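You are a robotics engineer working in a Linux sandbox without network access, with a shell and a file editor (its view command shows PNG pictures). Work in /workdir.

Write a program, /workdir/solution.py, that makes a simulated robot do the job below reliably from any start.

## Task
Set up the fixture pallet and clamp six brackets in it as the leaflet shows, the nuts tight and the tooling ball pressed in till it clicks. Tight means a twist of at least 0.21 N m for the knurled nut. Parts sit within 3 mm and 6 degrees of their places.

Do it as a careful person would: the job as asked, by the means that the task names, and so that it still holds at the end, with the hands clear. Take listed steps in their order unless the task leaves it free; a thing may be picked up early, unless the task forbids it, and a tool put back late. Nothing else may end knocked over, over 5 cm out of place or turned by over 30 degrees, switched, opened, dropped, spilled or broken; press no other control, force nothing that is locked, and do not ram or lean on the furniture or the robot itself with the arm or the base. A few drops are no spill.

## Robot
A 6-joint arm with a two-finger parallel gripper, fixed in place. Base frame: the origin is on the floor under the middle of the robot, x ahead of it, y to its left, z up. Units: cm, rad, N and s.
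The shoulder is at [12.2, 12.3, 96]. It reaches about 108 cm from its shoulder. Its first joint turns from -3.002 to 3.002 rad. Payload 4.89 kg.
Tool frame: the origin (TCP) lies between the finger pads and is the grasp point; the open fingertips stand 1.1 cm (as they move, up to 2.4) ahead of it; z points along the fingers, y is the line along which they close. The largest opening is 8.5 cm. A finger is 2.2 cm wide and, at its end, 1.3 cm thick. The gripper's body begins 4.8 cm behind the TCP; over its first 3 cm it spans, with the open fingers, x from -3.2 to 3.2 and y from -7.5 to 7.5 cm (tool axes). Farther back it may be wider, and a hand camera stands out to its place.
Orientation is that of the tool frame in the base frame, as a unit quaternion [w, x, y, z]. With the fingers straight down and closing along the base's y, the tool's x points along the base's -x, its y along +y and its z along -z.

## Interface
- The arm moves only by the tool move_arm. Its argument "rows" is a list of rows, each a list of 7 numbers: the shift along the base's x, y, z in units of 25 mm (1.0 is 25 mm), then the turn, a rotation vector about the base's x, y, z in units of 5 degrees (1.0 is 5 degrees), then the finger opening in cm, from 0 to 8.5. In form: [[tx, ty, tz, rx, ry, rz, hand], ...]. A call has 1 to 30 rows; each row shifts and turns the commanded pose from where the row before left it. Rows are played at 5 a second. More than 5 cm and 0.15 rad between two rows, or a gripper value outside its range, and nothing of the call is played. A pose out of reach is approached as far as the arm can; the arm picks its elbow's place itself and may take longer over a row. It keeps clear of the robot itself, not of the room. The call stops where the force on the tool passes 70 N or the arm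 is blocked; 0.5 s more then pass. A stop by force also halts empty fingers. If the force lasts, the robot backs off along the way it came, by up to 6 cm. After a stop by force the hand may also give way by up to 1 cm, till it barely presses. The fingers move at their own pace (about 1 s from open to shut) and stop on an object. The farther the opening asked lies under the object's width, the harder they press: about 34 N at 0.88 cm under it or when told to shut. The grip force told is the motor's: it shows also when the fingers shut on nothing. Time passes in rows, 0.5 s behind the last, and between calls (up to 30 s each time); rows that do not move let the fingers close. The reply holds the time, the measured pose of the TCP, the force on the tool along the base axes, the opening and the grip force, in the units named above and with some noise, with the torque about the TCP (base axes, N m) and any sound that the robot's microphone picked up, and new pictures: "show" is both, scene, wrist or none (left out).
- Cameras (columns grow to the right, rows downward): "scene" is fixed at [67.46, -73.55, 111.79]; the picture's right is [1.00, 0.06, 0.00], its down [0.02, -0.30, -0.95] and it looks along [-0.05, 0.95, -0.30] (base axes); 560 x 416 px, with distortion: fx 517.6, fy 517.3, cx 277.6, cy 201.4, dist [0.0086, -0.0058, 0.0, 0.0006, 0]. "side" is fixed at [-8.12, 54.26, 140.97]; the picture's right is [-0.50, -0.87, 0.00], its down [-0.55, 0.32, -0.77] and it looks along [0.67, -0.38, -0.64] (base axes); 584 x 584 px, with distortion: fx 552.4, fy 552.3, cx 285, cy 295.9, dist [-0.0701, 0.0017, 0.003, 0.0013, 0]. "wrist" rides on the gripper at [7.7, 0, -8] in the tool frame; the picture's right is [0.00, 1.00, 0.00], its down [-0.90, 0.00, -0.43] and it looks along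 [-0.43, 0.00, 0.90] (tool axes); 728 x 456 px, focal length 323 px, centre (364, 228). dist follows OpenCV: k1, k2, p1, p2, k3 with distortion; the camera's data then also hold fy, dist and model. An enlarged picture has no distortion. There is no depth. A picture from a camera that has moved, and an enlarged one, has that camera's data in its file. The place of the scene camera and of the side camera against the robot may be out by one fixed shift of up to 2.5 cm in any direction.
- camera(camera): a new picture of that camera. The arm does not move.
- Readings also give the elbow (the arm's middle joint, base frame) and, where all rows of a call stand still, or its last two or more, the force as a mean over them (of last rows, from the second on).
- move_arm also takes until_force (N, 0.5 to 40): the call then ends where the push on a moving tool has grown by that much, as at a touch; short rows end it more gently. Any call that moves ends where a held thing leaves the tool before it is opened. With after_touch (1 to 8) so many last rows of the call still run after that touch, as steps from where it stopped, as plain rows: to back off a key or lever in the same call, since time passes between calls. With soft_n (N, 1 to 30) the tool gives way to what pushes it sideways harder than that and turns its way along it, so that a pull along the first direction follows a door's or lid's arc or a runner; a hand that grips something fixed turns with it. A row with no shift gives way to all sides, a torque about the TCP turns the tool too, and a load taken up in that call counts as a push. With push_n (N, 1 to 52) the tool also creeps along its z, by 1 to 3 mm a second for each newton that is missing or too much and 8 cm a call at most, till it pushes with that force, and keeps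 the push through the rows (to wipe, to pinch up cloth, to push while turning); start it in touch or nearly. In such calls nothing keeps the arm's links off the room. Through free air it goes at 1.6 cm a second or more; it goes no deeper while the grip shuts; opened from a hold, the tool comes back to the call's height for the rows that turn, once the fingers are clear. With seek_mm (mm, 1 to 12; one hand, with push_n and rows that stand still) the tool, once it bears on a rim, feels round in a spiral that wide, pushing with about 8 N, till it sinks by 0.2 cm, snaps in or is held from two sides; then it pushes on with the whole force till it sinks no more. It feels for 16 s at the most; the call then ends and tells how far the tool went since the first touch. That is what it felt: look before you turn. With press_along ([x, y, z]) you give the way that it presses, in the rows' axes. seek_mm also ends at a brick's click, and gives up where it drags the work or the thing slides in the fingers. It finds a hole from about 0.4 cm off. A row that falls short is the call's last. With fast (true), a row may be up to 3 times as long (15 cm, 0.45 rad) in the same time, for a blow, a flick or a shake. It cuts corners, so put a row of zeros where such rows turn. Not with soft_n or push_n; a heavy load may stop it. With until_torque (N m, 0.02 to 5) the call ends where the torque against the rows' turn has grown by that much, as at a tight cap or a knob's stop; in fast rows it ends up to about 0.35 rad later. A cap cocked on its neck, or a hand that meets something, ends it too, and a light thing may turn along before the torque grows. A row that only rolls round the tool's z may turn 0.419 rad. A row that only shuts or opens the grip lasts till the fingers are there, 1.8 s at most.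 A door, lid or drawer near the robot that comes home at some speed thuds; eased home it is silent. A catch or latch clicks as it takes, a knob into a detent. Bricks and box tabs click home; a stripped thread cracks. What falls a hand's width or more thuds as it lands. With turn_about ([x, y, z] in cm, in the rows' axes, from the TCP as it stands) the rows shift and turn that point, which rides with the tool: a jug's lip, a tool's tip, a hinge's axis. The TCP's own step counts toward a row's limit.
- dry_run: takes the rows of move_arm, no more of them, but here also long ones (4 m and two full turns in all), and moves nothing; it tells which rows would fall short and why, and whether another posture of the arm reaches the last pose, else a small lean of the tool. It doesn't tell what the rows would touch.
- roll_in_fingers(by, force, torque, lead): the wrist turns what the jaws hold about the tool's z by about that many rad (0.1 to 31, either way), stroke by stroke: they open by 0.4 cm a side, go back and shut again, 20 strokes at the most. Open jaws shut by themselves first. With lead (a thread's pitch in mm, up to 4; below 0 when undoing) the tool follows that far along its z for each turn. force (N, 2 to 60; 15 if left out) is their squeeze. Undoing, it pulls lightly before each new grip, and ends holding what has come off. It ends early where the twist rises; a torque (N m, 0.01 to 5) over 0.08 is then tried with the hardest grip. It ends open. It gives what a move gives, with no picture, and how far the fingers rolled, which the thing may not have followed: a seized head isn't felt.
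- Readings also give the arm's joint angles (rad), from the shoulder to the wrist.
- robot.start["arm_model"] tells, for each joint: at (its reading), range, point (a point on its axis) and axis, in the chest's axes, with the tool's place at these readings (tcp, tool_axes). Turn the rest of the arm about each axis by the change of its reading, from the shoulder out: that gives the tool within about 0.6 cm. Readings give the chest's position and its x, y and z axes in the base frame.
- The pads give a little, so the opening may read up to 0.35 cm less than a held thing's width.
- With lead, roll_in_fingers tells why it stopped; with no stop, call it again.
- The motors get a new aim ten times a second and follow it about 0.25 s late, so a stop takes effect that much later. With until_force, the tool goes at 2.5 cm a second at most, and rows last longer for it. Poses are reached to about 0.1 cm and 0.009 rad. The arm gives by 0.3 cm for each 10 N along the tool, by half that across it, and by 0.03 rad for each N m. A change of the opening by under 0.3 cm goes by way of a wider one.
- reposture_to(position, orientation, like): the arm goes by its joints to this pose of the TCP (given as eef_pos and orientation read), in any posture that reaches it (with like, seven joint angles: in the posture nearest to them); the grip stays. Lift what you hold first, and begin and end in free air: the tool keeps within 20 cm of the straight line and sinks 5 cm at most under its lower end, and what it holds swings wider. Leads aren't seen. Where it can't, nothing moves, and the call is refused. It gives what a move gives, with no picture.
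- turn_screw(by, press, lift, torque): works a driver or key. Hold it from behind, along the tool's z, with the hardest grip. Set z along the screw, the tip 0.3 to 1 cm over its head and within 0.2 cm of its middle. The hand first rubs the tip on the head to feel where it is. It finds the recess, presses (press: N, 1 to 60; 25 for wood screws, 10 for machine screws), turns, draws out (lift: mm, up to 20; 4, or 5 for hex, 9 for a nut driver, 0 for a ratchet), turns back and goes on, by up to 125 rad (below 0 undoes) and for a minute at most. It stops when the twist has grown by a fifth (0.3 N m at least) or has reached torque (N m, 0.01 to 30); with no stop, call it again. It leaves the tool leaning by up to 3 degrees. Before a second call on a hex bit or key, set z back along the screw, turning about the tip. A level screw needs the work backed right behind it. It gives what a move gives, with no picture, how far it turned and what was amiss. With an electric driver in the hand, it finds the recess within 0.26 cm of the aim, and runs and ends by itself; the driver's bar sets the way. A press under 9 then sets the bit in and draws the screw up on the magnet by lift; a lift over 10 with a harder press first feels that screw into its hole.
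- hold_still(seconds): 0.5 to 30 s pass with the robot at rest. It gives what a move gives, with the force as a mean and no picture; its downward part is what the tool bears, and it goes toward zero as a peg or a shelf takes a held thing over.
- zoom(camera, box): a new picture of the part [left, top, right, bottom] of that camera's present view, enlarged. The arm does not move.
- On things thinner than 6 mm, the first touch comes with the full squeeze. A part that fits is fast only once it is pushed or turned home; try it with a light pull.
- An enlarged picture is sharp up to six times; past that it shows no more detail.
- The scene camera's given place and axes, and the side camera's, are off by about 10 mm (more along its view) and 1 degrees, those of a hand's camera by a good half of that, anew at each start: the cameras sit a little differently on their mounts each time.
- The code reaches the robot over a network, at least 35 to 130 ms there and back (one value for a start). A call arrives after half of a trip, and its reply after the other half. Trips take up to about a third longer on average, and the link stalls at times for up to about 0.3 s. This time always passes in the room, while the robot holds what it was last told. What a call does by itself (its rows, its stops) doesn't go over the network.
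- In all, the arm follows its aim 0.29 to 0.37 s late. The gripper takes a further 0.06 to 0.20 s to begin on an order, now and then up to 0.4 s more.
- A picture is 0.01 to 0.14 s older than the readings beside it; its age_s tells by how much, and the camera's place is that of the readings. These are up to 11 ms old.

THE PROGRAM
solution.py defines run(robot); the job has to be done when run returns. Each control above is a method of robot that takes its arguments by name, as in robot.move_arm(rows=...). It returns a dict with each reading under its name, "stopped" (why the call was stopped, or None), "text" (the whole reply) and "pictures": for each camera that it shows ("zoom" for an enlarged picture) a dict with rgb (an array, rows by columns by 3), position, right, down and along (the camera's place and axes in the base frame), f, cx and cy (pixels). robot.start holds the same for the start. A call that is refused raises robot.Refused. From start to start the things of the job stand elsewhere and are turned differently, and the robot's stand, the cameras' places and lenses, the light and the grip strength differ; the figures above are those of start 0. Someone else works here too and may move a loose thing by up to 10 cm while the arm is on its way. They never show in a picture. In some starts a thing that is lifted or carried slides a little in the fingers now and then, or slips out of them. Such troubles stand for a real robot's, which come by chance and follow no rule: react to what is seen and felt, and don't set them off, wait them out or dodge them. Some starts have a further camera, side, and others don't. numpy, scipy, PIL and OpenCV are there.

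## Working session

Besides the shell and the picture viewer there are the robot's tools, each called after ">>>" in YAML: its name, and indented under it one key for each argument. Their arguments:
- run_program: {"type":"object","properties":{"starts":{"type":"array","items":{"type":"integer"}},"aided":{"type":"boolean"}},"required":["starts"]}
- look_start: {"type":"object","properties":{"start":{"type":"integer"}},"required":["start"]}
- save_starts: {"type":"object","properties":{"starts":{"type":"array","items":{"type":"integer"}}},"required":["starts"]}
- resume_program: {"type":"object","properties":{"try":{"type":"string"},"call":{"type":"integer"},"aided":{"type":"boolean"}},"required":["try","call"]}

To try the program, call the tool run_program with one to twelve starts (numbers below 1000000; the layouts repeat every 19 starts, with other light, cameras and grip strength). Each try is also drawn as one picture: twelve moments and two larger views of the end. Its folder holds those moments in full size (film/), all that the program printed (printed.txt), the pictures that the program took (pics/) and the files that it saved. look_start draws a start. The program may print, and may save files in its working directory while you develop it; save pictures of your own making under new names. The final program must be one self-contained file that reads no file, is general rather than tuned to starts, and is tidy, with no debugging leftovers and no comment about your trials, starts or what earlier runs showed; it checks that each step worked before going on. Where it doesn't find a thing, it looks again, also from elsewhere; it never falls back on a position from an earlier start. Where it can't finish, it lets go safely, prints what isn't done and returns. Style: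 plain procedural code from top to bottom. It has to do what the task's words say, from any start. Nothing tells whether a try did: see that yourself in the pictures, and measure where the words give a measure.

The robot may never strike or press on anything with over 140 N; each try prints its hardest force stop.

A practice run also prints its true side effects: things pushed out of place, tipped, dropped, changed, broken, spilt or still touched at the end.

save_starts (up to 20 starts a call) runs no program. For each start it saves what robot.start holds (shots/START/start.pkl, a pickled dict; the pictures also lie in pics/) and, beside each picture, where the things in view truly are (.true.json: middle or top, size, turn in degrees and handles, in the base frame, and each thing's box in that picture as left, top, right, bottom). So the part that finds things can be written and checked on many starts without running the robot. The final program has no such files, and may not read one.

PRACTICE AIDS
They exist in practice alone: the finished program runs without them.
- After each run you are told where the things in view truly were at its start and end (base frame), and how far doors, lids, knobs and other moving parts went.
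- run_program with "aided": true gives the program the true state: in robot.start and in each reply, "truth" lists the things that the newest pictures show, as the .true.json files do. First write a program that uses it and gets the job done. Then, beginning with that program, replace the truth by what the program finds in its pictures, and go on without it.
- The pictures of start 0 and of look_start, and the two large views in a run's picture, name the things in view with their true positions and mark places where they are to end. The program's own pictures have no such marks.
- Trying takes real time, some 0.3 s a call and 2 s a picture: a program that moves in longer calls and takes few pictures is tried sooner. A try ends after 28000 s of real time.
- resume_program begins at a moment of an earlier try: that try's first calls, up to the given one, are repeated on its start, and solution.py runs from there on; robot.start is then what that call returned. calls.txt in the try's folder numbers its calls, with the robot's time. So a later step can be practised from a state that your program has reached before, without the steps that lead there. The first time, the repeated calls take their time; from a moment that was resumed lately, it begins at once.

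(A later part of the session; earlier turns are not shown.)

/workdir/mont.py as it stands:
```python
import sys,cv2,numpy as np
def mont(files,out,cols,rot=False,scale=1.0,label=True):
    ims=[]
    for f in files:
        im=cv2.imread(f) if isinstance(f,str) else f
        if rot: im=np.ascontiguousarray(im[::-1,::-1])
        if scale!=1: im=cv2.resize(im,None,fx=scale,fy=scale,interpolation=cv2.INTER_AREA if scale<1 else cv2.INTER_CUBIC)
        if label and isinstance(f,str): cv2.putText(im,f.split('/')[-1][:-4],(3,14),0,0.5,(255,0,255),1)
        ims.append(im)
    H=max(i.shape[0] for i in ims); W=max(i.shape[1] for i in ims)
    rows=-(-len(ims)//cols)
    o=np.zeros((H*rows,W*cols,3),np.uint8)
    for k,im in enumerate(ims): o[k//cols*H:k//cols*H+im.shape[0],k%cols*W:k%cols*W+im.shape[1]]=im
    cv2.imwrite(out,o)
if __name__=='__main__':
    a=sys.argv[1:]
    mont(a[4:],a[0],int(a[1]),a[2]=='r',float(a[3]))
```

View /workdir/m.png

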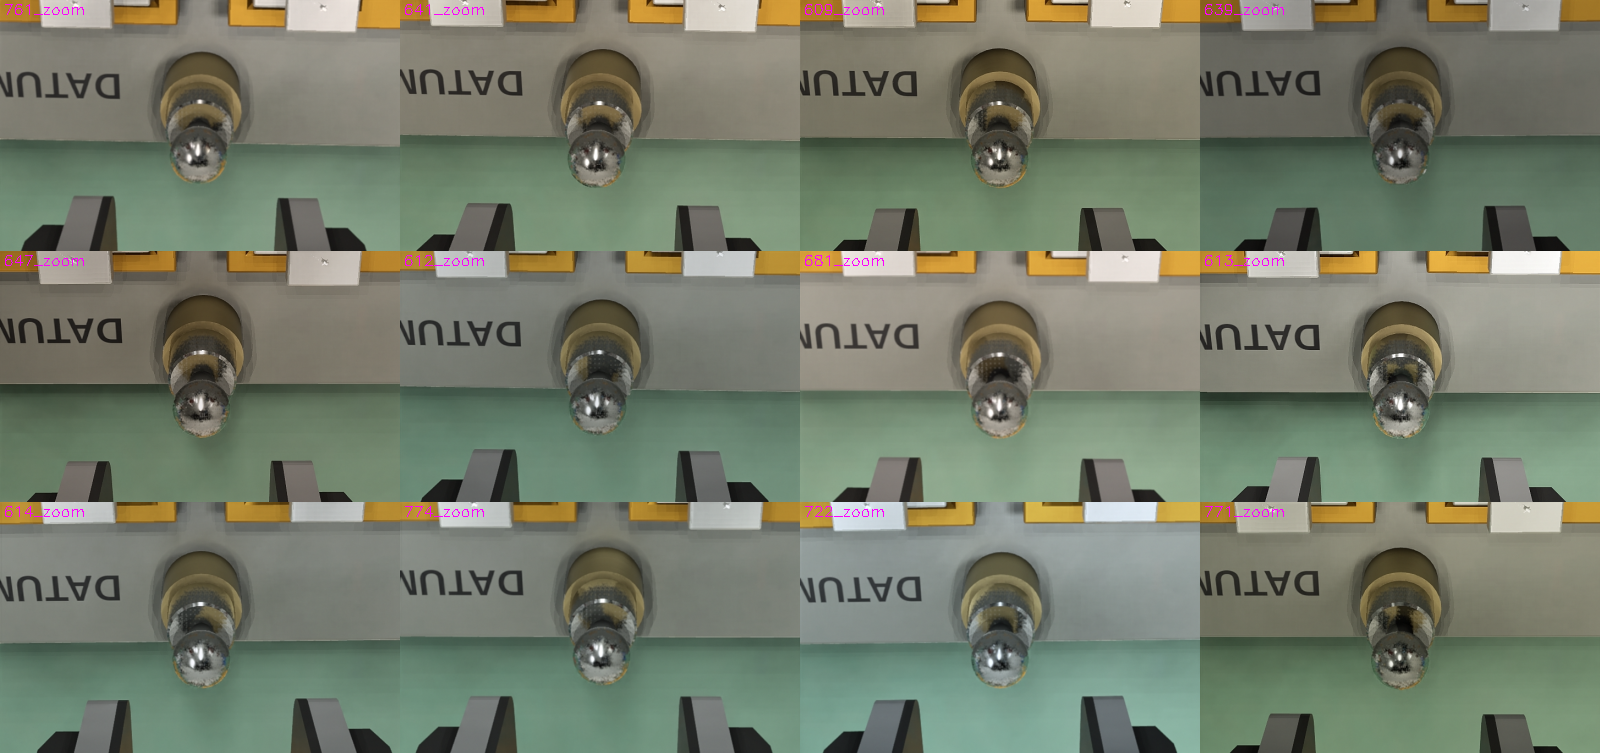

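```bash
cd /workdir; python3 - <<'E'
import glob,cv2
from mont import mont
fs=[cv2.imread(sorted(glob.glob(f'runs/026_start{s}/pics/*_zoom.png'))[-1])[60:380,220:520] for s in (87,88,90,93)]
mont(fs,'m.png',4,False,1.4)
ims=[]
for s in range(86,98):
    im=cv2.imread(f'runs/026_start{s}/film.png')[600:830,760:1280].copy(); cv2.putText(im,str(s),(3,220),0,0.7,(255,0,255),2); ims.append(im)
mont(ims,'tmp/m2.png',3,False,1.0)
E
tail -12 runs/026_start88/calls.txt; cat dev_log.py; cat dev.py | head -60
```

```text
544 1246.6 s move_arm
545 1248.0 s move_arm
546 1248.0 s zoom
547 1249.7 s move_arm
548 1250.7 s move_arm
549 1252.6 s move_arm
550 1255.7 s move_arm
551 1257.3 s move_arm
552 1258.9 s move_arm
553 1260.5 s move_arm
554 1260.6 s zoom
555 1262.2 s move_arm

# ======== development logging (not part of the final program)
import gzip,pickle,builtins,time as _time,traceback
LOG=open('log.txt','w'); np.set_printoptions(precision=2,suppress=True,linewidth=170)
G={'n':0,'pic':0,'t':0,'view':None,'surveys':0,'t0':_time.time(),'truth':None,'quiet':0}
def log(*a): builtins.print('%4d'%G['n'],*a,file=LOG,flush=True)
def deg(d): return None if d is None else np.r_[d[:3],np.degrees(d[3:])]
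class Count:
    def __init__(s,r): s.r=r; s.start=r.start; s.Refused=r.Refused
    def __getattr__(s,k):
        def f(**kw):
            G['n']+=1; r=getattr(s.r,k)(**kw)
            if r.get('truth'): G['truth']=r['truth']
            st=r.get('stopped'); h=[l for l in r['text'].split('\n') if l.startswith('heard')]
            if k=='roll_in_fingers': log('     ROLL',[l for l in r['text'].split('\n') if l.split(':')[0] in('eef_pos','fingers rolled','strokes','stopped','heard','wrist_force')])
            elif (st and 'changed by as much' not in st) or h: log('     !!',k,st and st[:70],h,r.get('eef_pos'),r.get('finger_gap'),r.get('wrist_force'))
            return r
        return f
def slim(v): return {k:v[k] for k in ('f','pose','centre','tool','gains')}|{'png':cv2.imencode('.jpg',v['rgb'],[cv2.IMWRITE_JPEG_QUALITY,96,cv2.IMWRITE_JPEG_SAMPLING_FACTOR,cv2.IMWRITE_JPEG_SAMPLING_FACTOR_444])[1],'gap':v.get('gap')}|({'focus':v['focus']>0} if 'focus' in v else {})
def bare(cell): return {k:v for k,v in cell.items() if k not in('robot','reply','lens')}
def dump(o,f):
    with gzip.open(f,'wb',3) as h: pickle.dump(o,h)
def overlay(view,model,pose):
    im=np.ascontiguousarray(view['rgb'][...,::-1]).copy()
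    if pose is not None:
        for p in seen_edges(view,model,pose)[1]: cv2.circle(im,tuple((p*16).astype(int)),14,(255,0,255),-1,cv2.LINE_AA,4)
    return im
def shot(model,pose,name,odd=False):
    cv2.imwrite('%s%04d_%s.jpg'%('d' if odd else 'z',G['n'],name),cv2.resize(overlay(G['view'],model,pose),None,fx=1 if odd else .6,fy=1 if odd else .6,interpolation=cv2.INTER_AREA),[1,85])
    if odd: dump((slim(G['view']),pose),'d%04d_%s.pkl'%(G['n'],name))
def wrapped(name):
    def deco(f):
        old=globals()[name]; globals()[name]=lambda *a,**k: f(old,*a,**k)
    return deco
def inP(cell,pose):
    q=inverse(cell['pallet'])@pose; t=np.degrees(np.arccos(np.clip(q[2,2],-1,1)))
    return '[%.1f %.1f %.1f y%.0f%s]'%(*q[:3,3],np.degrees(yaw_of(q)),' t%.0f'%t if t>1 else '')
@wrapped('make_view')
def _(old,cell,*a,**k): v=old(cell,*a,**k); v['gap']=cell['gap']; G['view']=v; G['cell']=cell; return v
@wrapped('calibrate')
def _(old,cell,p): r=old(cell,p); log('calibrate',r,r and cell['pallet'][:3,3],r and np.degrees(yaw_of(cell['pallet']))); return r
@wrapped('find_parts')
def _(old,cell,views):
    G['surveys']+=1; dump(dict(cell=bare(cell),views=[slim(v) for v in views]),'survey%d.pkl'%G['surveys'])
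    t=_time.time(); r=old(cell,views); log('SURVEY %.0fs'%(_time.time()-t))
    for k in COUNT:
        if lacking(cell,k): log('   ',k,' '.join('%.2f@%s'%(s,inP(cell,p)) for s,kk,p in r if kk==k))
    return r
@wrapped('survey')
def _(old,cell):
    r=old(cell); log('   lacking',[k for k in COUNT if lacking(cell,k)], 'NOTE' if any(lacking(cell,k) for k in COUNT) else ''); return r
@wrapped('fit_any_way_up')
def _(old,cell,views,kind,place,radius):
    t=_time.time(); r=old(cell,views,kind,place,radius)
    dump(dict(cell=bare(cell),views=[slim(v) for v in views],kind=kind,place=place,radius=radius,result=r),'h%04d_%s.pkl'%(G['n'],kind))
    cv2.imwrite('h%04d_%s.jpg'%(G['n'],kind),np.hstack([overlay(v,MODELS[kind],r[1]) for v in views]),[1,80])
    log('   HUNT',kind,'r',radius,'%.2f'%r[0],inP(cell,r[1]),'%.0fs'%(_time.time()-t)); return r
@wrapped('close_on')
def _(old,cell,g):
    if g['cost']>.5: log('   grasp cost %.2f fit %d w %.1f open %.1f lean %.0f posture %s'%(g['cost'],g['fit'],g['width'],g['opening'],np.degrees(np.arcsin(-g['tool'][2,0])),np.array(posture(cell,g['tool']))))
    G['in_close']=g; r=old(cell,g); G['in_close']=None
    if not r: log('   NOTE close_on failed')
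    return r
@wrapped('move')
def _(old,cell,*a,**k):
    gap=cell['gap']; f=cell['reply']['grip_force']; r=old(cell,*a,**k); g=G.get('in_close')
    if g and r: log('     NOTE descent stop',deg(difference(cell['tool'],g['tool'])),cell['reply']['wrist_force'],cell['reply']['wrist_torque'],'gap',cell['gap'])
    if g and a[1:]==(0,) and not -.4<cell['gap']-g['width']<.3: log('     NOTE closed to',cell['gap'])
    if f>8 and gap>.5 and cell['opening']==0 and abs(cell['gap']-gap)>.3: log('     gap change',gap,cell['gap'],'at',inP(cell,cell['tool']))
    return r
@wrapped('look_closely')
def _(old,cell,kind,pose):
    r=old(cell,kind,pose); shot(MODELS[kind],pose if r is None else r,kind+'_look',r is None or not upright(r) or likeness([G['view']],kind,r,.05)<.7)
    log('   look',kind,'NOT THERE %s %.2f'%(inP(cell,pose),G['best']) if r is None else '%s %.2f moved %s'%(inP(cell,r),likeness([G['view']],kind,r,.05),deg(difference(r,pose))[[0,1,2,5]]), [round(agreement(G['view'],MODELS['bores'],r@flat_pose(0,0,0,t),.06),2) for t in (0,np.pi)] if kind=='bracket' and r is not None else '', 'NOTE flipped' if r is not None and r[2,2]*pose[2,2]<-.9 else ''); return r
@wrapped('best_of')
def _(old,a): r=old(a); G['best']=r[0]; return r
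@wrapped('measure_held')
def _(old,cell):
    grasp=cell['grasp']; kind=grasp['kind']; h=grasp['held']; r=old(cell)
    if abs(grasp['gap']-cell['gap'])>.12: log('   NOTE gap drift',grasp['gap'],cell['gap'])
    if r:
        p=cell['tool']@grasp['held']; d=deg(difference(grasp['held'],h)); a=agreement(G['view'],MODELS[kind],p,.04); shot(MODELS[kind],p,kind+'_held',a<.6 or np.abs(d[:3]).max()>.25)
        log('   held %.2f'%a,d,'SLID' if np.abs(d[:3]).max()>.25 or np.abs(d[3:]).max()>5 else '','NOTE poor' if a<.5 else '')
    else: log('   held GONE gap',cell['gap'])
    return r
@wrapped('lower')
def _(old,cell,target,height,force):
    grasp=cell['grasp']; a=deg(difference(cell['tool']@grasp['held'],target)); r=old(cell,target,height,force); log('   lower',force,bool(r),'from',a[:2],'to',deg(difference(cell['tool']@grasp['held'],target)),cell['reply']['wrist_force']); return r
@wrapped('measure_seat')
def _(old,cell,kind,target):
    r=old(cell,kind,target); p=target if r is None else r; shot(MODELS[kind],p,kind+'_seat',r is None or not seated(r,target)); log('   seat',kind,None if r is None else deg(difference(r,target)),'%.2f'%likeness([G['view']],kind,p,.05),'' if r is not None and (seated(r,target) or kind=='nut') else 'NOTE'); return r
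@wrapped('choose_spot')
def _(old,cell,target):
    t=_time.time(); r=old(cell,target); log('   set_down at',inP(cell,r[1]),'lean %.0f'%np.degrees(np.arcsin(-(r[0]@inverse(cell['grasp']['held']))[2,0])),'%.0fs'%(_time.time()-t)); return r
for _n in ('pick','insert','tighten','press_home'):
    @wrapped(_n)
    def _(old,cell,*a,_n=_n):
        r=old(cell,*a)
        if not r: log('  ',_n,'-> False gap',cell['gap'])
        return r
@wrapped('fit_part')
def _(old,cell,part,target):
    log('==',part['kind'],inP(cell,part['pose']),'to',inP(cell,target),'sim %.0f real %.0f'%(cell['reply']['time_s'],_time.time()-G['t0'])); return old(cell,part,target)
@wrapped('run')
def _(old,robot):
    try: old(Count(robot))
    except Exception: log(traceback.format_exc()); raise
    log('END real %.0f'%(_time.time()-G['t0']),{k:v for k,v in still_needed(G['cell']).items() if v})
import json,cv2,numpy as np,glob,os
for _f in sorted(glob.glob('/workdir/src/*.py')): exec(compile(open(_f).read(),_f,'exec'))
np.set_printoptions(precision=3,suppress=True,linewidth=170)
def rawview(f):
    f=f[:-4] if f.endswith('.png') else f
    c=json.load(open(f+'.json')); P=np.eye(4)
    P[:3,:3]=Rotation.from_matrix(np.array([c['right'],c['down'],c['along']]).T).as_matrix(); P[:3,3]=c['position']
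    return dict(rgb=np.ascontiguousarray(cv2.imread(f+'.png')[...,::-1]),pose=P,f=c['f'],centre=np.array([c['cx'],c['cy']])-.5,screens=[],name=f,gains=None)
def draw(view,model,pose,im=None,col=(255,0,255),scale=1):
    if im is None: im=cv2.resize(np.ascontiguousarray(view['rgb'][...,::-1]),None,fx=scale,fy=scale,interpolation=cv2.INTER_CUBIC)
    pts,pix,n=seen_edges(view,model,pose)
    for p in pix: cv2.circle(im,tuple((((p+.5)*scale-.5)*16).astype(int)),14,col,-1,cv2.LINE_AA,4)
    return im
def edge_report(model,scene,reach=0.15):
    """per fixed edge: shift that would fit best"""
    for k,(P,T) in enumerate(model['edges']):
        circle=np.linalg.norm(T.mean(0))<0.1; c=P.mean(0)
        def sc(v): return scene
        A=[];b=[];w=[]
        m=dict(model,edges=[(P,T)],rods=[],balls=[])
        for view,pose in scene:
            pts,pix,n=seen_edges(view,m,pose)
            if not len(pts): continue
            off,cl=match_edges(view,pix,n,max(2,reach*pixels_per_cm(view,pose)))
            ds=[np.tile(e,(len(pts),1)) for e in np.eye(3)]+([unit(pts-c)] if circle else [])
            A.append(np.stack([np.sum((project(view,apply(pose,pts+1e-3*d))-pix)*n,1)/1e-3 for d in ds],1)); b.append(off); w.append(cl)
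        if not A: continue
        A=np.vstack(A);b=np.concatenate(b);w=np.concatenate(w); x=np.zeros(A.shape[1])
        for s in (6,3,2,1,1,.7):
            ww=w/(1+((A@x-b)/s)**2)**2; x=np.linalg.solve(A.T@(A*ww[:,None])+np.eye(len(x))*5,A.T@(ww*b))
        print(k,'circle' if circle else 'line',c,('r %.3f'%np.linalg.norm(P[0]-c)) if circle else T[0],'->',c+x[:3],('r %.3f'%(np.linalg.norm(P[0]-c)+x[3])) if circle else '','n %d inl %.2f'%(len(b),ww.mean()))
def bundle(build,dims,scene_of,spread,reaches,dimspread=None,verbose=True,x0=None):
    """like fit_edges, with the model's dimensions free. dims: dict"""
    names=list(dims); d0=np.array([dims[k] for k in names],float); nd=len(names)
    sp=np.r_[[ (dimspread or {}).get(k,0.3) for k in names],spread]; x=np.zeros(len(sp))
    if x0 is not None: x[nd:]=x0
    B=lambda x: build(**dict(zip(names,d0+x[:nd])))
    def allp(m,view,pose):
        eye=apply(inverse(pose),view['pose'][:3,3]); e=outline(m,eye); return np.vstack([a[0] for a in e])
    for reach in reaches:
        m=B(x); M=[]
        for view,pose in scene_of(x[nd:]):
            pts,pix,n=seen_edges(view,m,pose); A=allp(m,view,pose)
            from scipy.spatial import cKDTree
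            idx=cKDTree(A).query(pts)[1]
            rp=max(2,reach*pixels_per_cm(view,pose)); off,cl=match_edges(view,pix,n,rp)
            M.append((idx,pix+off[:,None]*n,n,cl,np.full(len(pts),rp),pts,len(A)))
        def res(x,m=None):
            return np.concatenate([np.sum((project(view,apply(pose,k[5] if m is None else allp(m,view,pose)[k[0]]))-k[1])*k[2],1) for (view,pose),k in zip(scene_of(x[nd:]),M)])
        r=res(x); J=[]
        for j,e in enumerate(np.eye(len(x))):
            J.append((res(x+1e-6*e,B(x+1e-6*e) if j<nd else None)-r)/1e-6)
        J=np.stack(J,1); cl=np.concatenate([k[3] for k in M]); sc=.3*np.concatenate([k[4] for k in M]); ch=np.zeros(len(x))
        for wd in (2.5,1.5,1,1):
            w=cl/(1+((r+J@ch)/(wd*sc))**2)**2/(3*sc)**2
            H=J.T@(J*w[:,None])+np.diag(sp**-2.); ch=-np.linalg.solve(H,J.T@(w*r)+x/sp**2)
        x=x+ch
    sd=np.sqrt(np.diag(np.linalg.inv(H)))
    if verbose: print({k:'%.3f+-%.3f'%(v,s) for k,v,s in zip(names,d0+x[:nd],sd)},'median miss px %.2f'%np.median(np.abs(r[cl>.5])))
    return B(x),x[nd:]
```

View /workdir/m.png

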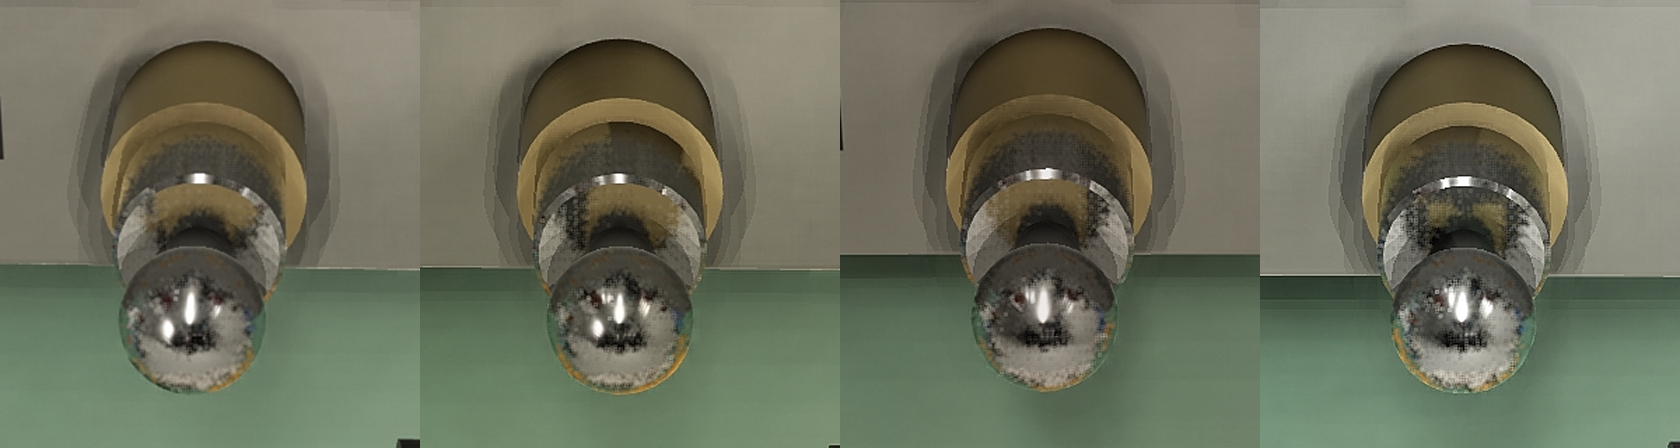

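View /workdir/tmp/m2.png

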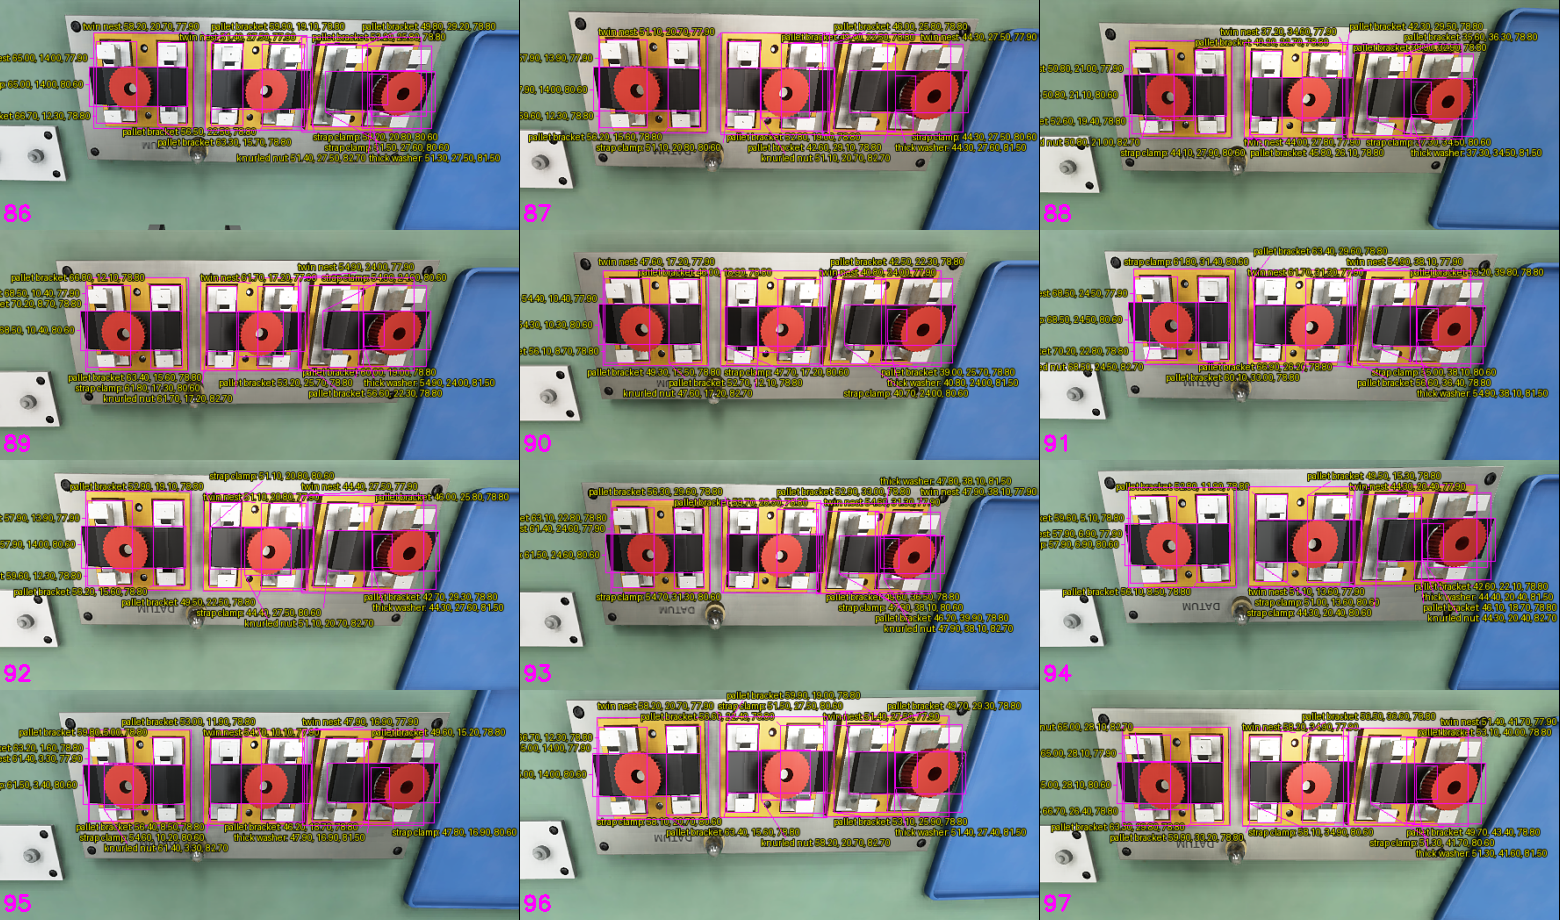

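```bash
cd /workdir; cat src/f_survey.py
```

```text
# ---------------------------------------------------------------- the map of the bench

GRID, GRID_CORNER, GRID_SHAPE = 0.4, (-68, -22), (190, 320)


def bench_grid(cell, height):
    """Points at a height above the bench, in rows and columns along the pallet's axes."""
    y, x = GRID * np.indices(GRID_SHAPE)
    return apply(cell["pallet"], np.stack([x, y, np.full(GRID_SHAPE, height)], -1) + (*GRID_CORNER, PALLET[4]))


def grid_index(cell, points):
    """The columns and rows of the grid under some points."""
    return np.rint((apply(inverse(cell["pallet"]), points)[..., :2] - GRID_CORNER) / GRID).astype(np.int32)


def grid_values(cell, grid, points):
    """The values of a map, or of a stack of maps, under some points."""
    columns, rows = np.moveaxis(grid_index(cell, points), -1, 0)
    return grid[..., rows.clip(0, GRID_SHAPE[0] - 1), columns.clip(0, GRID_SHAPE[1] - 1)]


def colour_share(views, points, names):
    """For each point, the share of the pictures showing it that have one of these colours there."""
    votes = seen = 0.0
    for view in views:
        clear = view["clear"]
        votes = votes + mask_at(view, clear & np.any([colours(view)[name] for name in names], 0), points)
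        seen = seen + mask_at(view, clear, points)
    return (votes / np.maximum(seen, 1)).astype(np.float32)


def bench_area(cell, views):
    """The cells of the grid that lie on the green bench, whatever stands on them."""
    green = (colour_share(views, bench_grid(cell, 0), ["green"]) > 0.6).astype(np.uint8)
    green = cv2.morphologyEx(green, cv2.MORPH_OPEN, disc(5))
    area = np.zeros_like(green)
    if green.any():
        cv2.fillConvexPoly(area, cv2.convexHull(cv2.findNonZero(green)), 1)
    return area


def open_bench(cell):
    """The cells of the bench that the hand can get at: within reach, and neither under nor behind anything tall."""
    foot, axis = bench_grid(cell, 0), cell["arm"]["shoulder"]
    tall = cv2.morphologyEx((cell["others"] > 9).astype(np.uint8), cv2.MORPH_OPEN, disc(4))
    screened = np.any([grid_values(cell, tall, axis + share * (foot - axis)) for share in np.linspace(0.6, 1, 20)], 0)
    return cell["area"] * (~screened & (np.hypot(*np.moveaxis(foot - axis, -1, 0)[:2]) < 115))


def known_things(cell, but=None):
    """The kinds and poses of the pallet, the parts on it and the loose parts, save one."""
    loose = [(part["kind"], part["pose"]) for part in cell["loose"] if part is not but]
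    return [("pallet", cell["pallet"])] + cell["placed"] + loose


def pieces_of(things):
    return [apply(pose, corners) for kind, pose in things for corners in MODELS[kind]["pieces"]]


def known_heights(cell, but=None):
    """How high the known things stand on each cell, without a part and without the stud that it may hang on."""
    heights = np.zeros(GRID_SHAPE, np.float32)
    for corners in sorted(pieces_of(known_things(cell, but)), key=lambda corners: corners[:, 2].max()):
        top = corners[:, 2].max()
        if but is None or span(corners.mean(0), but["pose"][:3, 3]) > 0.6 or top < but["pose"][2, 3] + 0.3:
            cv2.fillConvexPoly(heights, cv2.convexHull(grid_index(cell, corners)), top - cell["bench"])
    return heights


def without(cell, heights, kind, pose):
    """A map of heights with a part taken out of it, and with what the part lies on cut down to below it."""
    floor, footprint = underside(kind, pose) - cell["bench"], np.zeros(GRID_SHAPE, np.uint8)
    for corners in pieces_of([(kind, pose)]):
        cv2.fillConvexPoly(footprint, cv2.convexHull(grid_index(cell, corners)), 1)
    footprint = cv2.dilate(footprint, disc(2 if floor < 0.6 else 12))
    return np.where(footprint, np.minimum(heights, np.float32(max(0.0, floor - 0.6))), heights)


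def other_heights(cell, views):
    """How high anything else may stand on each cell: space is free where bare bench or a lower part shows through."""
    things, area = known_things(cell), cell["area"]
    filled = np.maximum.accumulate(area.any(1)[:, None] | (area > 0), 0)
    heights, levels = np.zeros(GRID_SHAPE, np.float32), (0.2, 0.7, 1.3, 2, 3, 4, 5.5, 7, 9, 12, 16, 22)
    for level, above in zip(levels, levels[1:]):
        points = bench_grid(cell, level)
        below = [corners for corners in pieces_of(things) if corners[:, 2].max() < cell["bench"] + level]
        for view in views:
            through = (colours(view)["bare"] | silhouette(view, below, 4)) & view["clear"]
            filled[filled] = ~mask_at(view, through, points[filled])
        heights[filled] = above
    for kind, pose in things:
        heights = without(cell, heights, kind, pose)
    if "fixtures" in cell:    # only low things come to lie in new places
        heights = np.minimum(heights, np.maximum(cell["others"], 5.5))
    return cv2.morphologyEx(heights, cv2.MORPH_OPEN, np.ones((2, 2), np.uint8))


def blue_heights(cell, views):
    """The blue things, which look as bare as the bench: the tray's rim and the blue sample."""
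    blue = (colour_share(views, bench_grid(cell, 1.2), ["blue"]) > 0.4) & (cv2.erode(cell["area"], disc(3)) > 0)
    blue, heights = cv2.erode(blue.astype(np.uint8), disc(1)), np.zeros(GRID_SHAPE, np.float32)
    for contour in cv2.findContours(blue, cv2.RETR_EXTERNAL, cv2.CHAIN_APPROX_SIMPLE)[0]:
        hull = cv2.convexHull(contour)
        if cv2.contourArea(hull) * GRID ** 2 > 100:
            cv2.polylines(heights, [hull], True, 2.0, 2)
        elif cv2.contourArea(hull) * GRID ** 2 > 3:
            cv2.polylines(heights, [hull], True, 3.8, 5)
    return heights


# ---------------------------------------------------------------- finding the loose parts

COUNT = {"nest": 3, "nut": 3, "strap": 3, "bracket": 6, "holder": 1, "washer": 3, "ball": 1}    # plainest first
COLOUR = {"nest": "orange", "bracket": "light", "strap": "dark", "washer": "grey", "nut": "red", "ball": "shiny",
          "holder": "grey"}
SURE, LIKELY, POSSIBLE = 0.7, 0.55, 0.33    # likenesses in the pictures of the whole bench
PLAIN_TO_SEE = {"nest": 0.65, "bracket": 0.55, "strap": 0.6, "washer": 0.66, "nut": 0.52, "ball": 0.6,
                "holder": 0.6}    # likenesses from close by
FLOORS = {"washer": (1.7, 0.8, 0.0)}    # above the bench: on a peg, on the pegs' plate, on the bench


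def new_part(kind, pose, moves=0, sure=False):
    """A loose part, with how often it has been moved and whether it has just been seen from all round."""
    return {"kind": kind, "pose": pose, "moves": moves, "sure": sure}


def forget(cell, part):
    cell["loose"] = [other for other in cell["loose"] if other is not part]


def still_needed(cell):
    return {kind: count - sum(kind == other for other, _ in cell["placed"]) for kind, count in COUNT.items()}


def lacking(cell, kind):
    return max(0, COUNT[kind] - sum(other == kind for other, _ in known_things(cell)))


def body_points(model):
    """Points well inside a model's outline."""
    points = np.vstack([edge[0] for edge in model["edges"]])
    return model["middle"] + 0.7 * (points[::len(points) // 60 + 1] - model["middle"])


def best_views(views, model, pose, count):
    """The pictures that show a part whole and largest."""
    points = apply(pose, model["middle"] + 1.6 * (body_points(model) - model["middle"]))
    shown = [mask_at(view, view["clear"], points).mean() for view in views]
    order = sorted(range(len(views)), key=lambda k: -shown[k] ** 3 * pixels_per_cm(views[k], pose))
    return [views[k] for k in order[:count] if shown[k] > max(0.5, 0.85 * max(shown))]


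def likeness(views, kind, pose, slack):
    """From 0 to 1: how well the pictures show this part at this pose, by its edges and its colour."""
    model = MODELS[kind]
    points = apply(pose, body_points(model))
    tinted = np.mean([colour_share([view], points, [COLOUR[kind]]).mean() for view in views])
    return np.mean([agreement(view, model, pose, slack) for view in views]) * min(1.0, tinted / 0.6)


def fit_near(views, kind, place):
    """The upright part of a kind that suits the pictures best near a place: (likeness, pose)."""
    model = MODELS[kind]
    pose = flat_pose(*(place - model["middle"]))
    chosen = best_views(views, model, pose, 3 if kind in ROUND else 2)
    if not chosen:
        return 0.0, pose
    turns = np.radians(np.arange(0, 180, 6 if kind == "nest" else 9))
    score, pose = search(chosen, model, pose, *((1.6, [0], 0.12) if kind in ROUND else (3.0, turns, 0.3)))
    if score < 0.22:
        return 0.0, pose
    chosen = best_views(views, model, pose, 3) or chosen
    pose = refine(chosen, model, pose, (0.5, 0.5, 0.3, 1e-4 if kind in ROUND else 0.1), (0.5, 0.3, 0.2))
    return likeness(chosen, kind, pose, 0.12), pose


def find_parts(cell, views):
    """What looks like an upright part of a kind that is lacking: (likeness, kind, pose), the likeliest first."""
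    foot = bench_grid(cell, 0)
    room = cell["open"] * (known_heights(cell) == 0)
    things = room * (colour_share(views, foot, ["green", "blue"]) < 0.3)
    bulky = cv2.morphologyEx(things, cv2.MORPH_OPEN, disc(int(4.5 / GRID)), borderValue=0)
    room = cv2.erode(room, disc(1))
    clutter = cv2.GaussianBlur(things.astype(np.float32), (0, 0), 2 / GRID)
    prior = room * (1 - cv2.dilate(bulky, disc(3))) * (1.3 - clutter)
    parts = []
    for kind in COUNT:
        found, size = [], np.array(SIZE[kind][:2])
        for floor in FLOORS.get(kind, (0.0,)):
            points = bench_grid(cell, floor + MODELS[kind]["middle"][2])
            share = cv2.GaussianBlur(colour_share(views, points, [COLOUR[kind]]), (0, 0), 0.25 * size.min() / GRID)
            merit = (share > (0.7 if kind in ROUND else 0.55)) * share * (prior + room * (kind in ("nest", "nut")))
            while merit.max() > 0 and sum(score > SURE for score, _ in found) < lacking(cell, kind):
                place = points.reshape(-1, 3)[merit.argmax()]
                merit[np.hypot(*np.moveaxis(points - place, -1, 0)[:2]) < (1.5 if kind in ROUND else 2.6)] = 0
                score, pose = fit_near(views, kind, place)
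                pose = raised(pose, max(0.0, cell["bench"] - pose[2, 3]))
                rivals = [item for item in found if span(pose[:3, 3], item[1][:3, 3]) < 0.8 * size.min()]
                if score > max([POSSIBLE] + [item[0] for item in rivals]):
                    found = [item for item in found if all(item is not rival for rival in rivals)] + [(score, pose)]
                if score > LIKELY:
                    covered = (np.abs(apply(inverse(pose), foot)[..., :2]) < size / 2 + 0.5).all(-1)
                    merit[covered] = prior[covered] = 0
        parts += [(score, kind, pose) for score, pose in found]
    return sorted(parts, key=lambda item: -item[0])


def with_ends_told(view, pose):
    """A bracket's pose, turned end for end if the picture shows its side and the bores there the other way round."""
    other, sight = pose @ flat_pose(0, 0, 0, np.pi), unit(view["pose"][:3, 3] - pose[:3, 3])
    gain = agreement(view, MODELS["bores"], other, 0.06) - agreement(view, MODELS["bores"], pose, 0.06)
    return other if gain > 0.1 and abs(sight @ pose[:3, 0]) > 0.25 else pose


def look_closely(cell, kind, pose):
    """Measure a loose part from just above it; gives its pose, or None if it is not there."""
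    model, fits, level = MODELS[kind], [], abs(pose[2, 2]) > 0.99
    view = close_view(cell, middle_of(kind, pose), max(SIZE[kind]) / 2 + 1.4)
    turns = [0] if kind in ROUND and level else np.radians(np.arange(-12, 13, 3))
    for number, start in enumerate([pose, turned_over(kind, pose)] if kind in ("strap", "nut") and level else [pose]):
        for _, fit in peaks([view], model, start, 1.2, turns, 0.08, 3):
            fit = refine([view], model, fit, (0.3, 0.3, 0.1, 0.05 if len(turns) > 1 else 1e-4), (0.3, 0.2, 0.1, 0.06))
            chamfers = agreement(view, MODELS["chamfers"], fit, 0.06) if kind == "strap" else 0.0
            fits.append((likeness([view], kind, fit, 0.05) + 0.4 * chamfers - 0.04 * number, fit))
    pose = best_of(fits)[1]
    if likeness([view], kind, pose, 0.05) < PLAIN_TO_SEE[kind] - 0.12 * (not upright(pose)):
        return None
    if underside(kind, pose) < cell["bench"] + 0.15:
        pose = raised(pose, cell["bench"] - underside(kind, pose))
        pose = refine([view], model, pose, (0.3, 0.3, 1e-4, 1e-4), (0.1, 0.06))
    return with_ends_told(view, pose) if kind == "bracket" else pose


def survey(cell):
    """Look over the whole bench, each time from other places, map it and note the parts found; gives the pictures."""
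    views, rounds = [], ((0, 0, 38, 0), (7, 5, 33, 0.7), (-6, -4, 33, -0.7), (3, 9, 42, 0.3))
    dx, dy, distance, turn = rounds[cell["surveys"] % 4]
    for x, y, lean in ((-42, 5, -0.35), (-15, 5, -0.35), (10, 5, -0.35), (30, 5, -0.35),
                       (30, 27, 0.05), (8, 27, 0.05), (-16, 27, 0.05), (-42, 27, 0.05)):
        point = apply(cell["pallet"], (x + dx, y + dy, PALLET[4]))
        pose = viewpoint(cell, point, distance, lean + 0.02 * dy * (y > 10))
        if views:
            move(cell, [pose], 0, rest=2)
        else:
            travel(cell, pose, 0)
        views.append(wide_view(cell))
    cell["surveys"] += 1
    cell["area"] = bench_area(cell, views)
    cell["others"], cell["blue"] = other_heights(cell, views), blue_heights(cell, views)
    cell["open"] = open_bench(cell)
    for score, kind, pose in find_parts(cell, views):
        if not lacking(cell, kind) or any(span(part["pose"][:3, 3], pose[:3, 3]) < 2 for part in cell["loose"]):
            continue
        if score < SURE:
            stopped = travel(cell, viewpoint(cell, middle_of(kind, pose), 22, 0, turn))
            pose = None if stopped else look_closely(cell, kind, pose)
        if pose is not None:
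            cell["loose"].append(new_part(kind, pose))
    cell["others"] = other_heights(cell, views)
    rims = cv2.dilate(cell["blue"] + 1 - cell["area"], disc(3))
    cell.setdefault("fixtures", (cell["others"] + rims > 0).astype(np.uint8))
    return views


# ---------------------------------------------------------------- finding a part that has fallen or been moved

def focus_on(cell, view, kind):
    """The view with only those edges left that have the kind's colour and belong to nothing known or bulky."""
    things, masks = known_things(cell), colours(view)
    scale = view["f"] / (view["pose"][2, 3] - cell["bench"])
    strange = ~(masks["green"] | masks["blue"] | silhouette(view, pieces_of(things), 3))
    depth = cv2.distanceTransform(cv2.medianBlur(strange.astype(np.uint8), 5), cv2.DIST_L2, 5)
    limit = max(4.2, 0.5 * sorted(SIZE[kind])[1] + 1.8) * scale
    slight = cv2.distanceTransform((depth < limit).astype(np.uint8), cv2.DIST_L2, 5) > limit + 4
    focus = cv2.dilate(masks[COLOUR[kind]].astype(np.uint8), disc(3)) * (view["clear"] & slight)
    for other, pose in things:
        for pixel in seen_edges(view, MODELS[other], pose)[1]:
            cv2.circle(focus, pixel.round().astype(int).tolist(), int(0.14 * pixels_per_cm(view, pose)) + 1, 0, -1)
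    return dict(view, focus=focus.astype(np.float32))


def look_round(cell, place, distance, radius):
    """Pictures of a place from three sides."""
    views, by_leaflet = [], apply(inverse(cell["pallet"]), place)[1] > 14
    for turn, lean in ((0.0, -0.1 if by_leaflet else -CAMERA_PITCH), (-1.0, 0.15), (1.0, 0.15)):
        travel(cell, viewpoint(cell, place, distance, lean, turn), OPEN)
        views.append(close_view(cell, place, radius))
    return views


def attitudes(kind):
    """Ways in which a part may lean, about 15 degrees apart."""
    for tilt in np.radians(np.arange(0, 181, 15)):
        count = 1 if kind in ROUND else max(1, 2 * round(6 * np.sin(tilt)))
        for spin in np.arange(count) * np.pi / count:
            yield make_pose(turn=(0, tilt, 0)) @ flat_pose(0, 0, 0, spin)


def guess_poses(cell, views, kind, place, radius):
    """Rough poses of a part near a place: flat on the bench on each of its sides, or the likeliest ways to lean."""
    model, flat, leaning = MODELS[kind], [], []
    step, turns = 0.055 * np.sqrt(np.prod(sorted(SIZE[kind])[1:])), np.arange(24) * np.pi / 12
    for side, _ in SIDES[kind]:
        pose = resting_pose(kind, flat_pose(*(place - model["middle"])), side, cell["bench"])
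        ways = turns if side[2] ** 2 < 1 else [0] if kind in ROUND else turns / 2
        flat += [fit for _, fit in peaks(views, model, pose, radius, ways, step, 3)]
    step = 0.06 * max(SIZE[kind]) if radius > 5 else step
    for lying in attitudes(kind):
        pose = flat_pose(*place) @ lying @ flat_pose(*-model["middle"])
        pose = search(views[:1], model, pose, radius, turns, step)[1]
        shifts = np.arange(-5, 5, step / 2)[:, None] * unit(middle_of(kind, pose) - views[0]["pose"][:3, 3])
        shifts = shifts[underside(kind, pose) + shifts[:, 2] > cell["bench"] - 0.5]
        if len(shifts):
            scores = sum(slide_scores(view, model, pose, shifts, step) * len(seen_edges(view, model, pose)[0]) ** 0.5
                         for view in views)
            leaning.append((scores.max(), flat_pose(*shifts[scores.argmax()]) @ pose))
    return flat + [pose for _, pose in sorted(leaning, key=lambda item: -item[0])[:16]]


def fit_any_way_up(cell, views, kind, place, radius):
    """The part of a kind, lying any way up within radius of a place, that suits the pictures best: (likeness, pose)."""
    model, size = MODELS[kind], max(SIZE[kind])
    sharp = [focus_on(cell, view, kind) for view in views]
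    heights = cv2.dilate(np.maximum(known_heights(cell), 2.0), disc(3))

    def fitted(pose):
        reaches = size * np.array([0.1, 0.07, 0.05, 0.03, 0.02])
        pose = refine(views, model, pose, (0.6, 0.6, 0.6, 0.2, 0.2, 0.2), reaches)
        support = grid_values(cell, heights, apply(pose, POINTS[kind])).max()
        score = likeness(sharp, kind, pose, 0.07)
        if kind == "bracket":
            ends = [pose, pose @ flat_pose(0, 0, 0, np.pi)]
            bores = max(np.mean([agreement(view, MODELS["bores"], end, 0.07) for view in views]) for end in ends)
            score *= 1 + 0.5 * max(0.0, bores - 0.4)
        if kind == "washer":    # seen edge on, it has too few edges to be told from other things
            score *= min(1.0, 0.65 + 0.7 * abs(pose[2, 2]))
        return score * (-0.5 < underside(kind, pose) - cell["bench"] < support + 0.5), pose

    best = best_of([fitted(pose) for pose in guess_poses(cell, sharp, kind, place, radius)])
    for _ in range(3):
        if not 0.1 < best[0] < 0.75:
            break
        middle, steps = flat_pose(*model["middle"]), np.vstack([np.eye(3), -np.eye(3)])
        nudges = [make_pose(shift=0.17 * size * step) for step in steps]
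        nudges += [make_pose(turn=turn) for turn in (*0.3 * steps, *np.pi * steps[:2])]
        better = best_of([fitted(best[1] @ middle @ nudge @ inverse(middle)) for nudge in nudges])
        if better[0] < best[0] + 0.01:
            break
        best = better
    return best


def hunt(cell, kind, place):
    """Look round a place for a part, first from afar and then from close by, and note it; True if one is there."""
    place = np.array([place[0], place[1], cell["bench"] + 3])
    score, pose = fit_any_way_up(cell, look_round(cell, place, 31, 14), kind, place, 12)
    if score > 0.2 and grid_values(cell, cv2.dilate(cell["open"], disc(3)), pose[:3, 3]):
        place = middle_of(kind, pose)
        score, pose = fit_any_way_up(cell, look_round(cell, place, 24, max(SIZE[kind]) / 2 + 2.5), kind, place, 2)
    if score < (0.6 if grid_values(cell, cv2.dilate(cell["fixtures"], disc(1)), middle_of(kind, pose)) else 0.46):
        return False
    if kind == "washer" and pose[2, 2] < 0:
        pose = turned_over(kind, pose)
    if pose[2, 2] > 0.998:
        pose = resting_pose(kind, pose, -UP, pose[2, 3])
    pose = raised(pose, max(0.0, cell["bench"] - underside(kind, pose)))
    cell["loose"] = [part for part in cell["loose"] if span(part["pose"][:3, 3], pose[:3, 3]) > 1.5]
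    cell["loose"].append(new_part(kind, pose, sure=score > 0.55))
    return True


def stray_map(cell, views, kind):
    """How likely a lost part is to lie on each cell: where something small and new shows, or on the pallet."""
    points = bench_grid(cell, 0.8)
    things = (colour_share(views, points, ["shiny", "red", "orange"]) > 0.6).astype(np.uint8)
    small = cv2.morphologyEx(things, cv2.MORPH_TOPHAT, disc(int((0.5 * min(SIZE[kind][:2]) + 2) / GRID)))
    unknown = cv2.dilate(cell["open"], disc(2)) * (cv2.dilate(known_heights(cell), disc(2)) == 0)
    merit = small * unknown * (0.3 + colour_share(views, points, [COLOUR[kind]])) * (1.15 - cell["fixtures"])
    merit = cv2.GaussianBlur(merit.astype(np.float32), (0, 0), 0.8 / GRID)
    for x in (-8, 8):
        column, row = grid_index(cell, apply(cell["pallet"], (x, 1, 0)))
        merit[row, column] = 0.5
    return merit


def search_bench(cell, kind):
    """Look anew for the loose parts of a kind: survey the bench, then look closer at the likeliest places."""
    cell["loose"] = [part for part in cell["loose"] if part["kind"] != kind]
    views, points = survey(cell), bench_grid(cell, 0)
    for _ in range(3):
        if lacking(cell, kind):
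            visits = sum(np.linalg.norm(points - place, axis=2) < 9 for other, place in cell["hunts"] if other == kind)
            cell["hunts"].append((kind, points.reshape(-1, 3)[(stray_map(cell, views, kind) * 0.3 ** visits).argmax()]))
            hunt(cell, *cell["hunts"][-1])
```

```bash
cd /workdir; for s in $(seq 86 97); do echo "$s: cam $(grep camera runs/026_start$s/calls.txt | awk '{printf "%s(%d) ",$1,$2}') | zooms $(grep -c zoom runs/026_start$s/calls.txt) rolls $(grep -c roll runs/026_start$s/calls.txt)"; done
```

```text
86: cam 2(2) 16(25) 18(28) 20(30) 22(33) 24(35) 26(37) 28(40) 30(42) 534(1180) 536(1182) 538(1185) 540(1187) 542(1189) 544(1192) 546(1194) 548(1196)  | zooms 121 rolls 6
87: cam 2(3) 16(27) 18(29) 20(32) 22(34) 24(36) 26(38) 28(41) 30(43)  | zooms 100 rolls 6
88: cam 2(3) 16(25) 18(28) 20(30) 22(33) 24(34) 26(37) 28(39) 30(41)  | zooms 99 rolls 7
89: cam 2(2) 16(26) 18(29) 20(31) 22(33) 24(36) 26(38) 28(40) 30(42)  | zooms 102 rolls 6
90: cam 2(2) 16(26) 18(29) 20(31) 22(34) 24(36) 26(38) 28(40) 30(43)  | zooms 106 rolls 6
91: cam 2(2) 16(26) 18(29) 20(32) 22(34) 24(36) 26(39) 28(41) 30(44)  | zooms 95 rolls 7
92: cam 2(3) 16(27) 18(29) 20(32) 22(34) 24(36) 26(38) 28(41) 30(43)  | zooms 110 rolls 6
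93: cam 2(3) 16(27) 18(29) 20(32) 22(34) 24(36) 26(38) 28(41) 30(43)  | zooms 95 rolls 7
94: cam 2(2) 16(27) 18(29) 20(32) 22(34) 24(36) 26(39) 28(41) 30(44)  | zooms 93 rolls 6
95: cam 2(3) 16(27) 18(29) 20(32) 22(34) 24(36) 26(39) 28(41) 30(44)  | zooms 136 rolls 6
96: cam 2(2) 16(26) 18(29) 20(31) 22(34) 24(36) 26(38) 28(41) 30(43)  | zooms 120 rolls 6
97: cam 2(3) 16(27) 18(30) 20(33) 22(35) 24(37) 26(39) 28(42) 30(44)  | zooms 129 rolls 6
```

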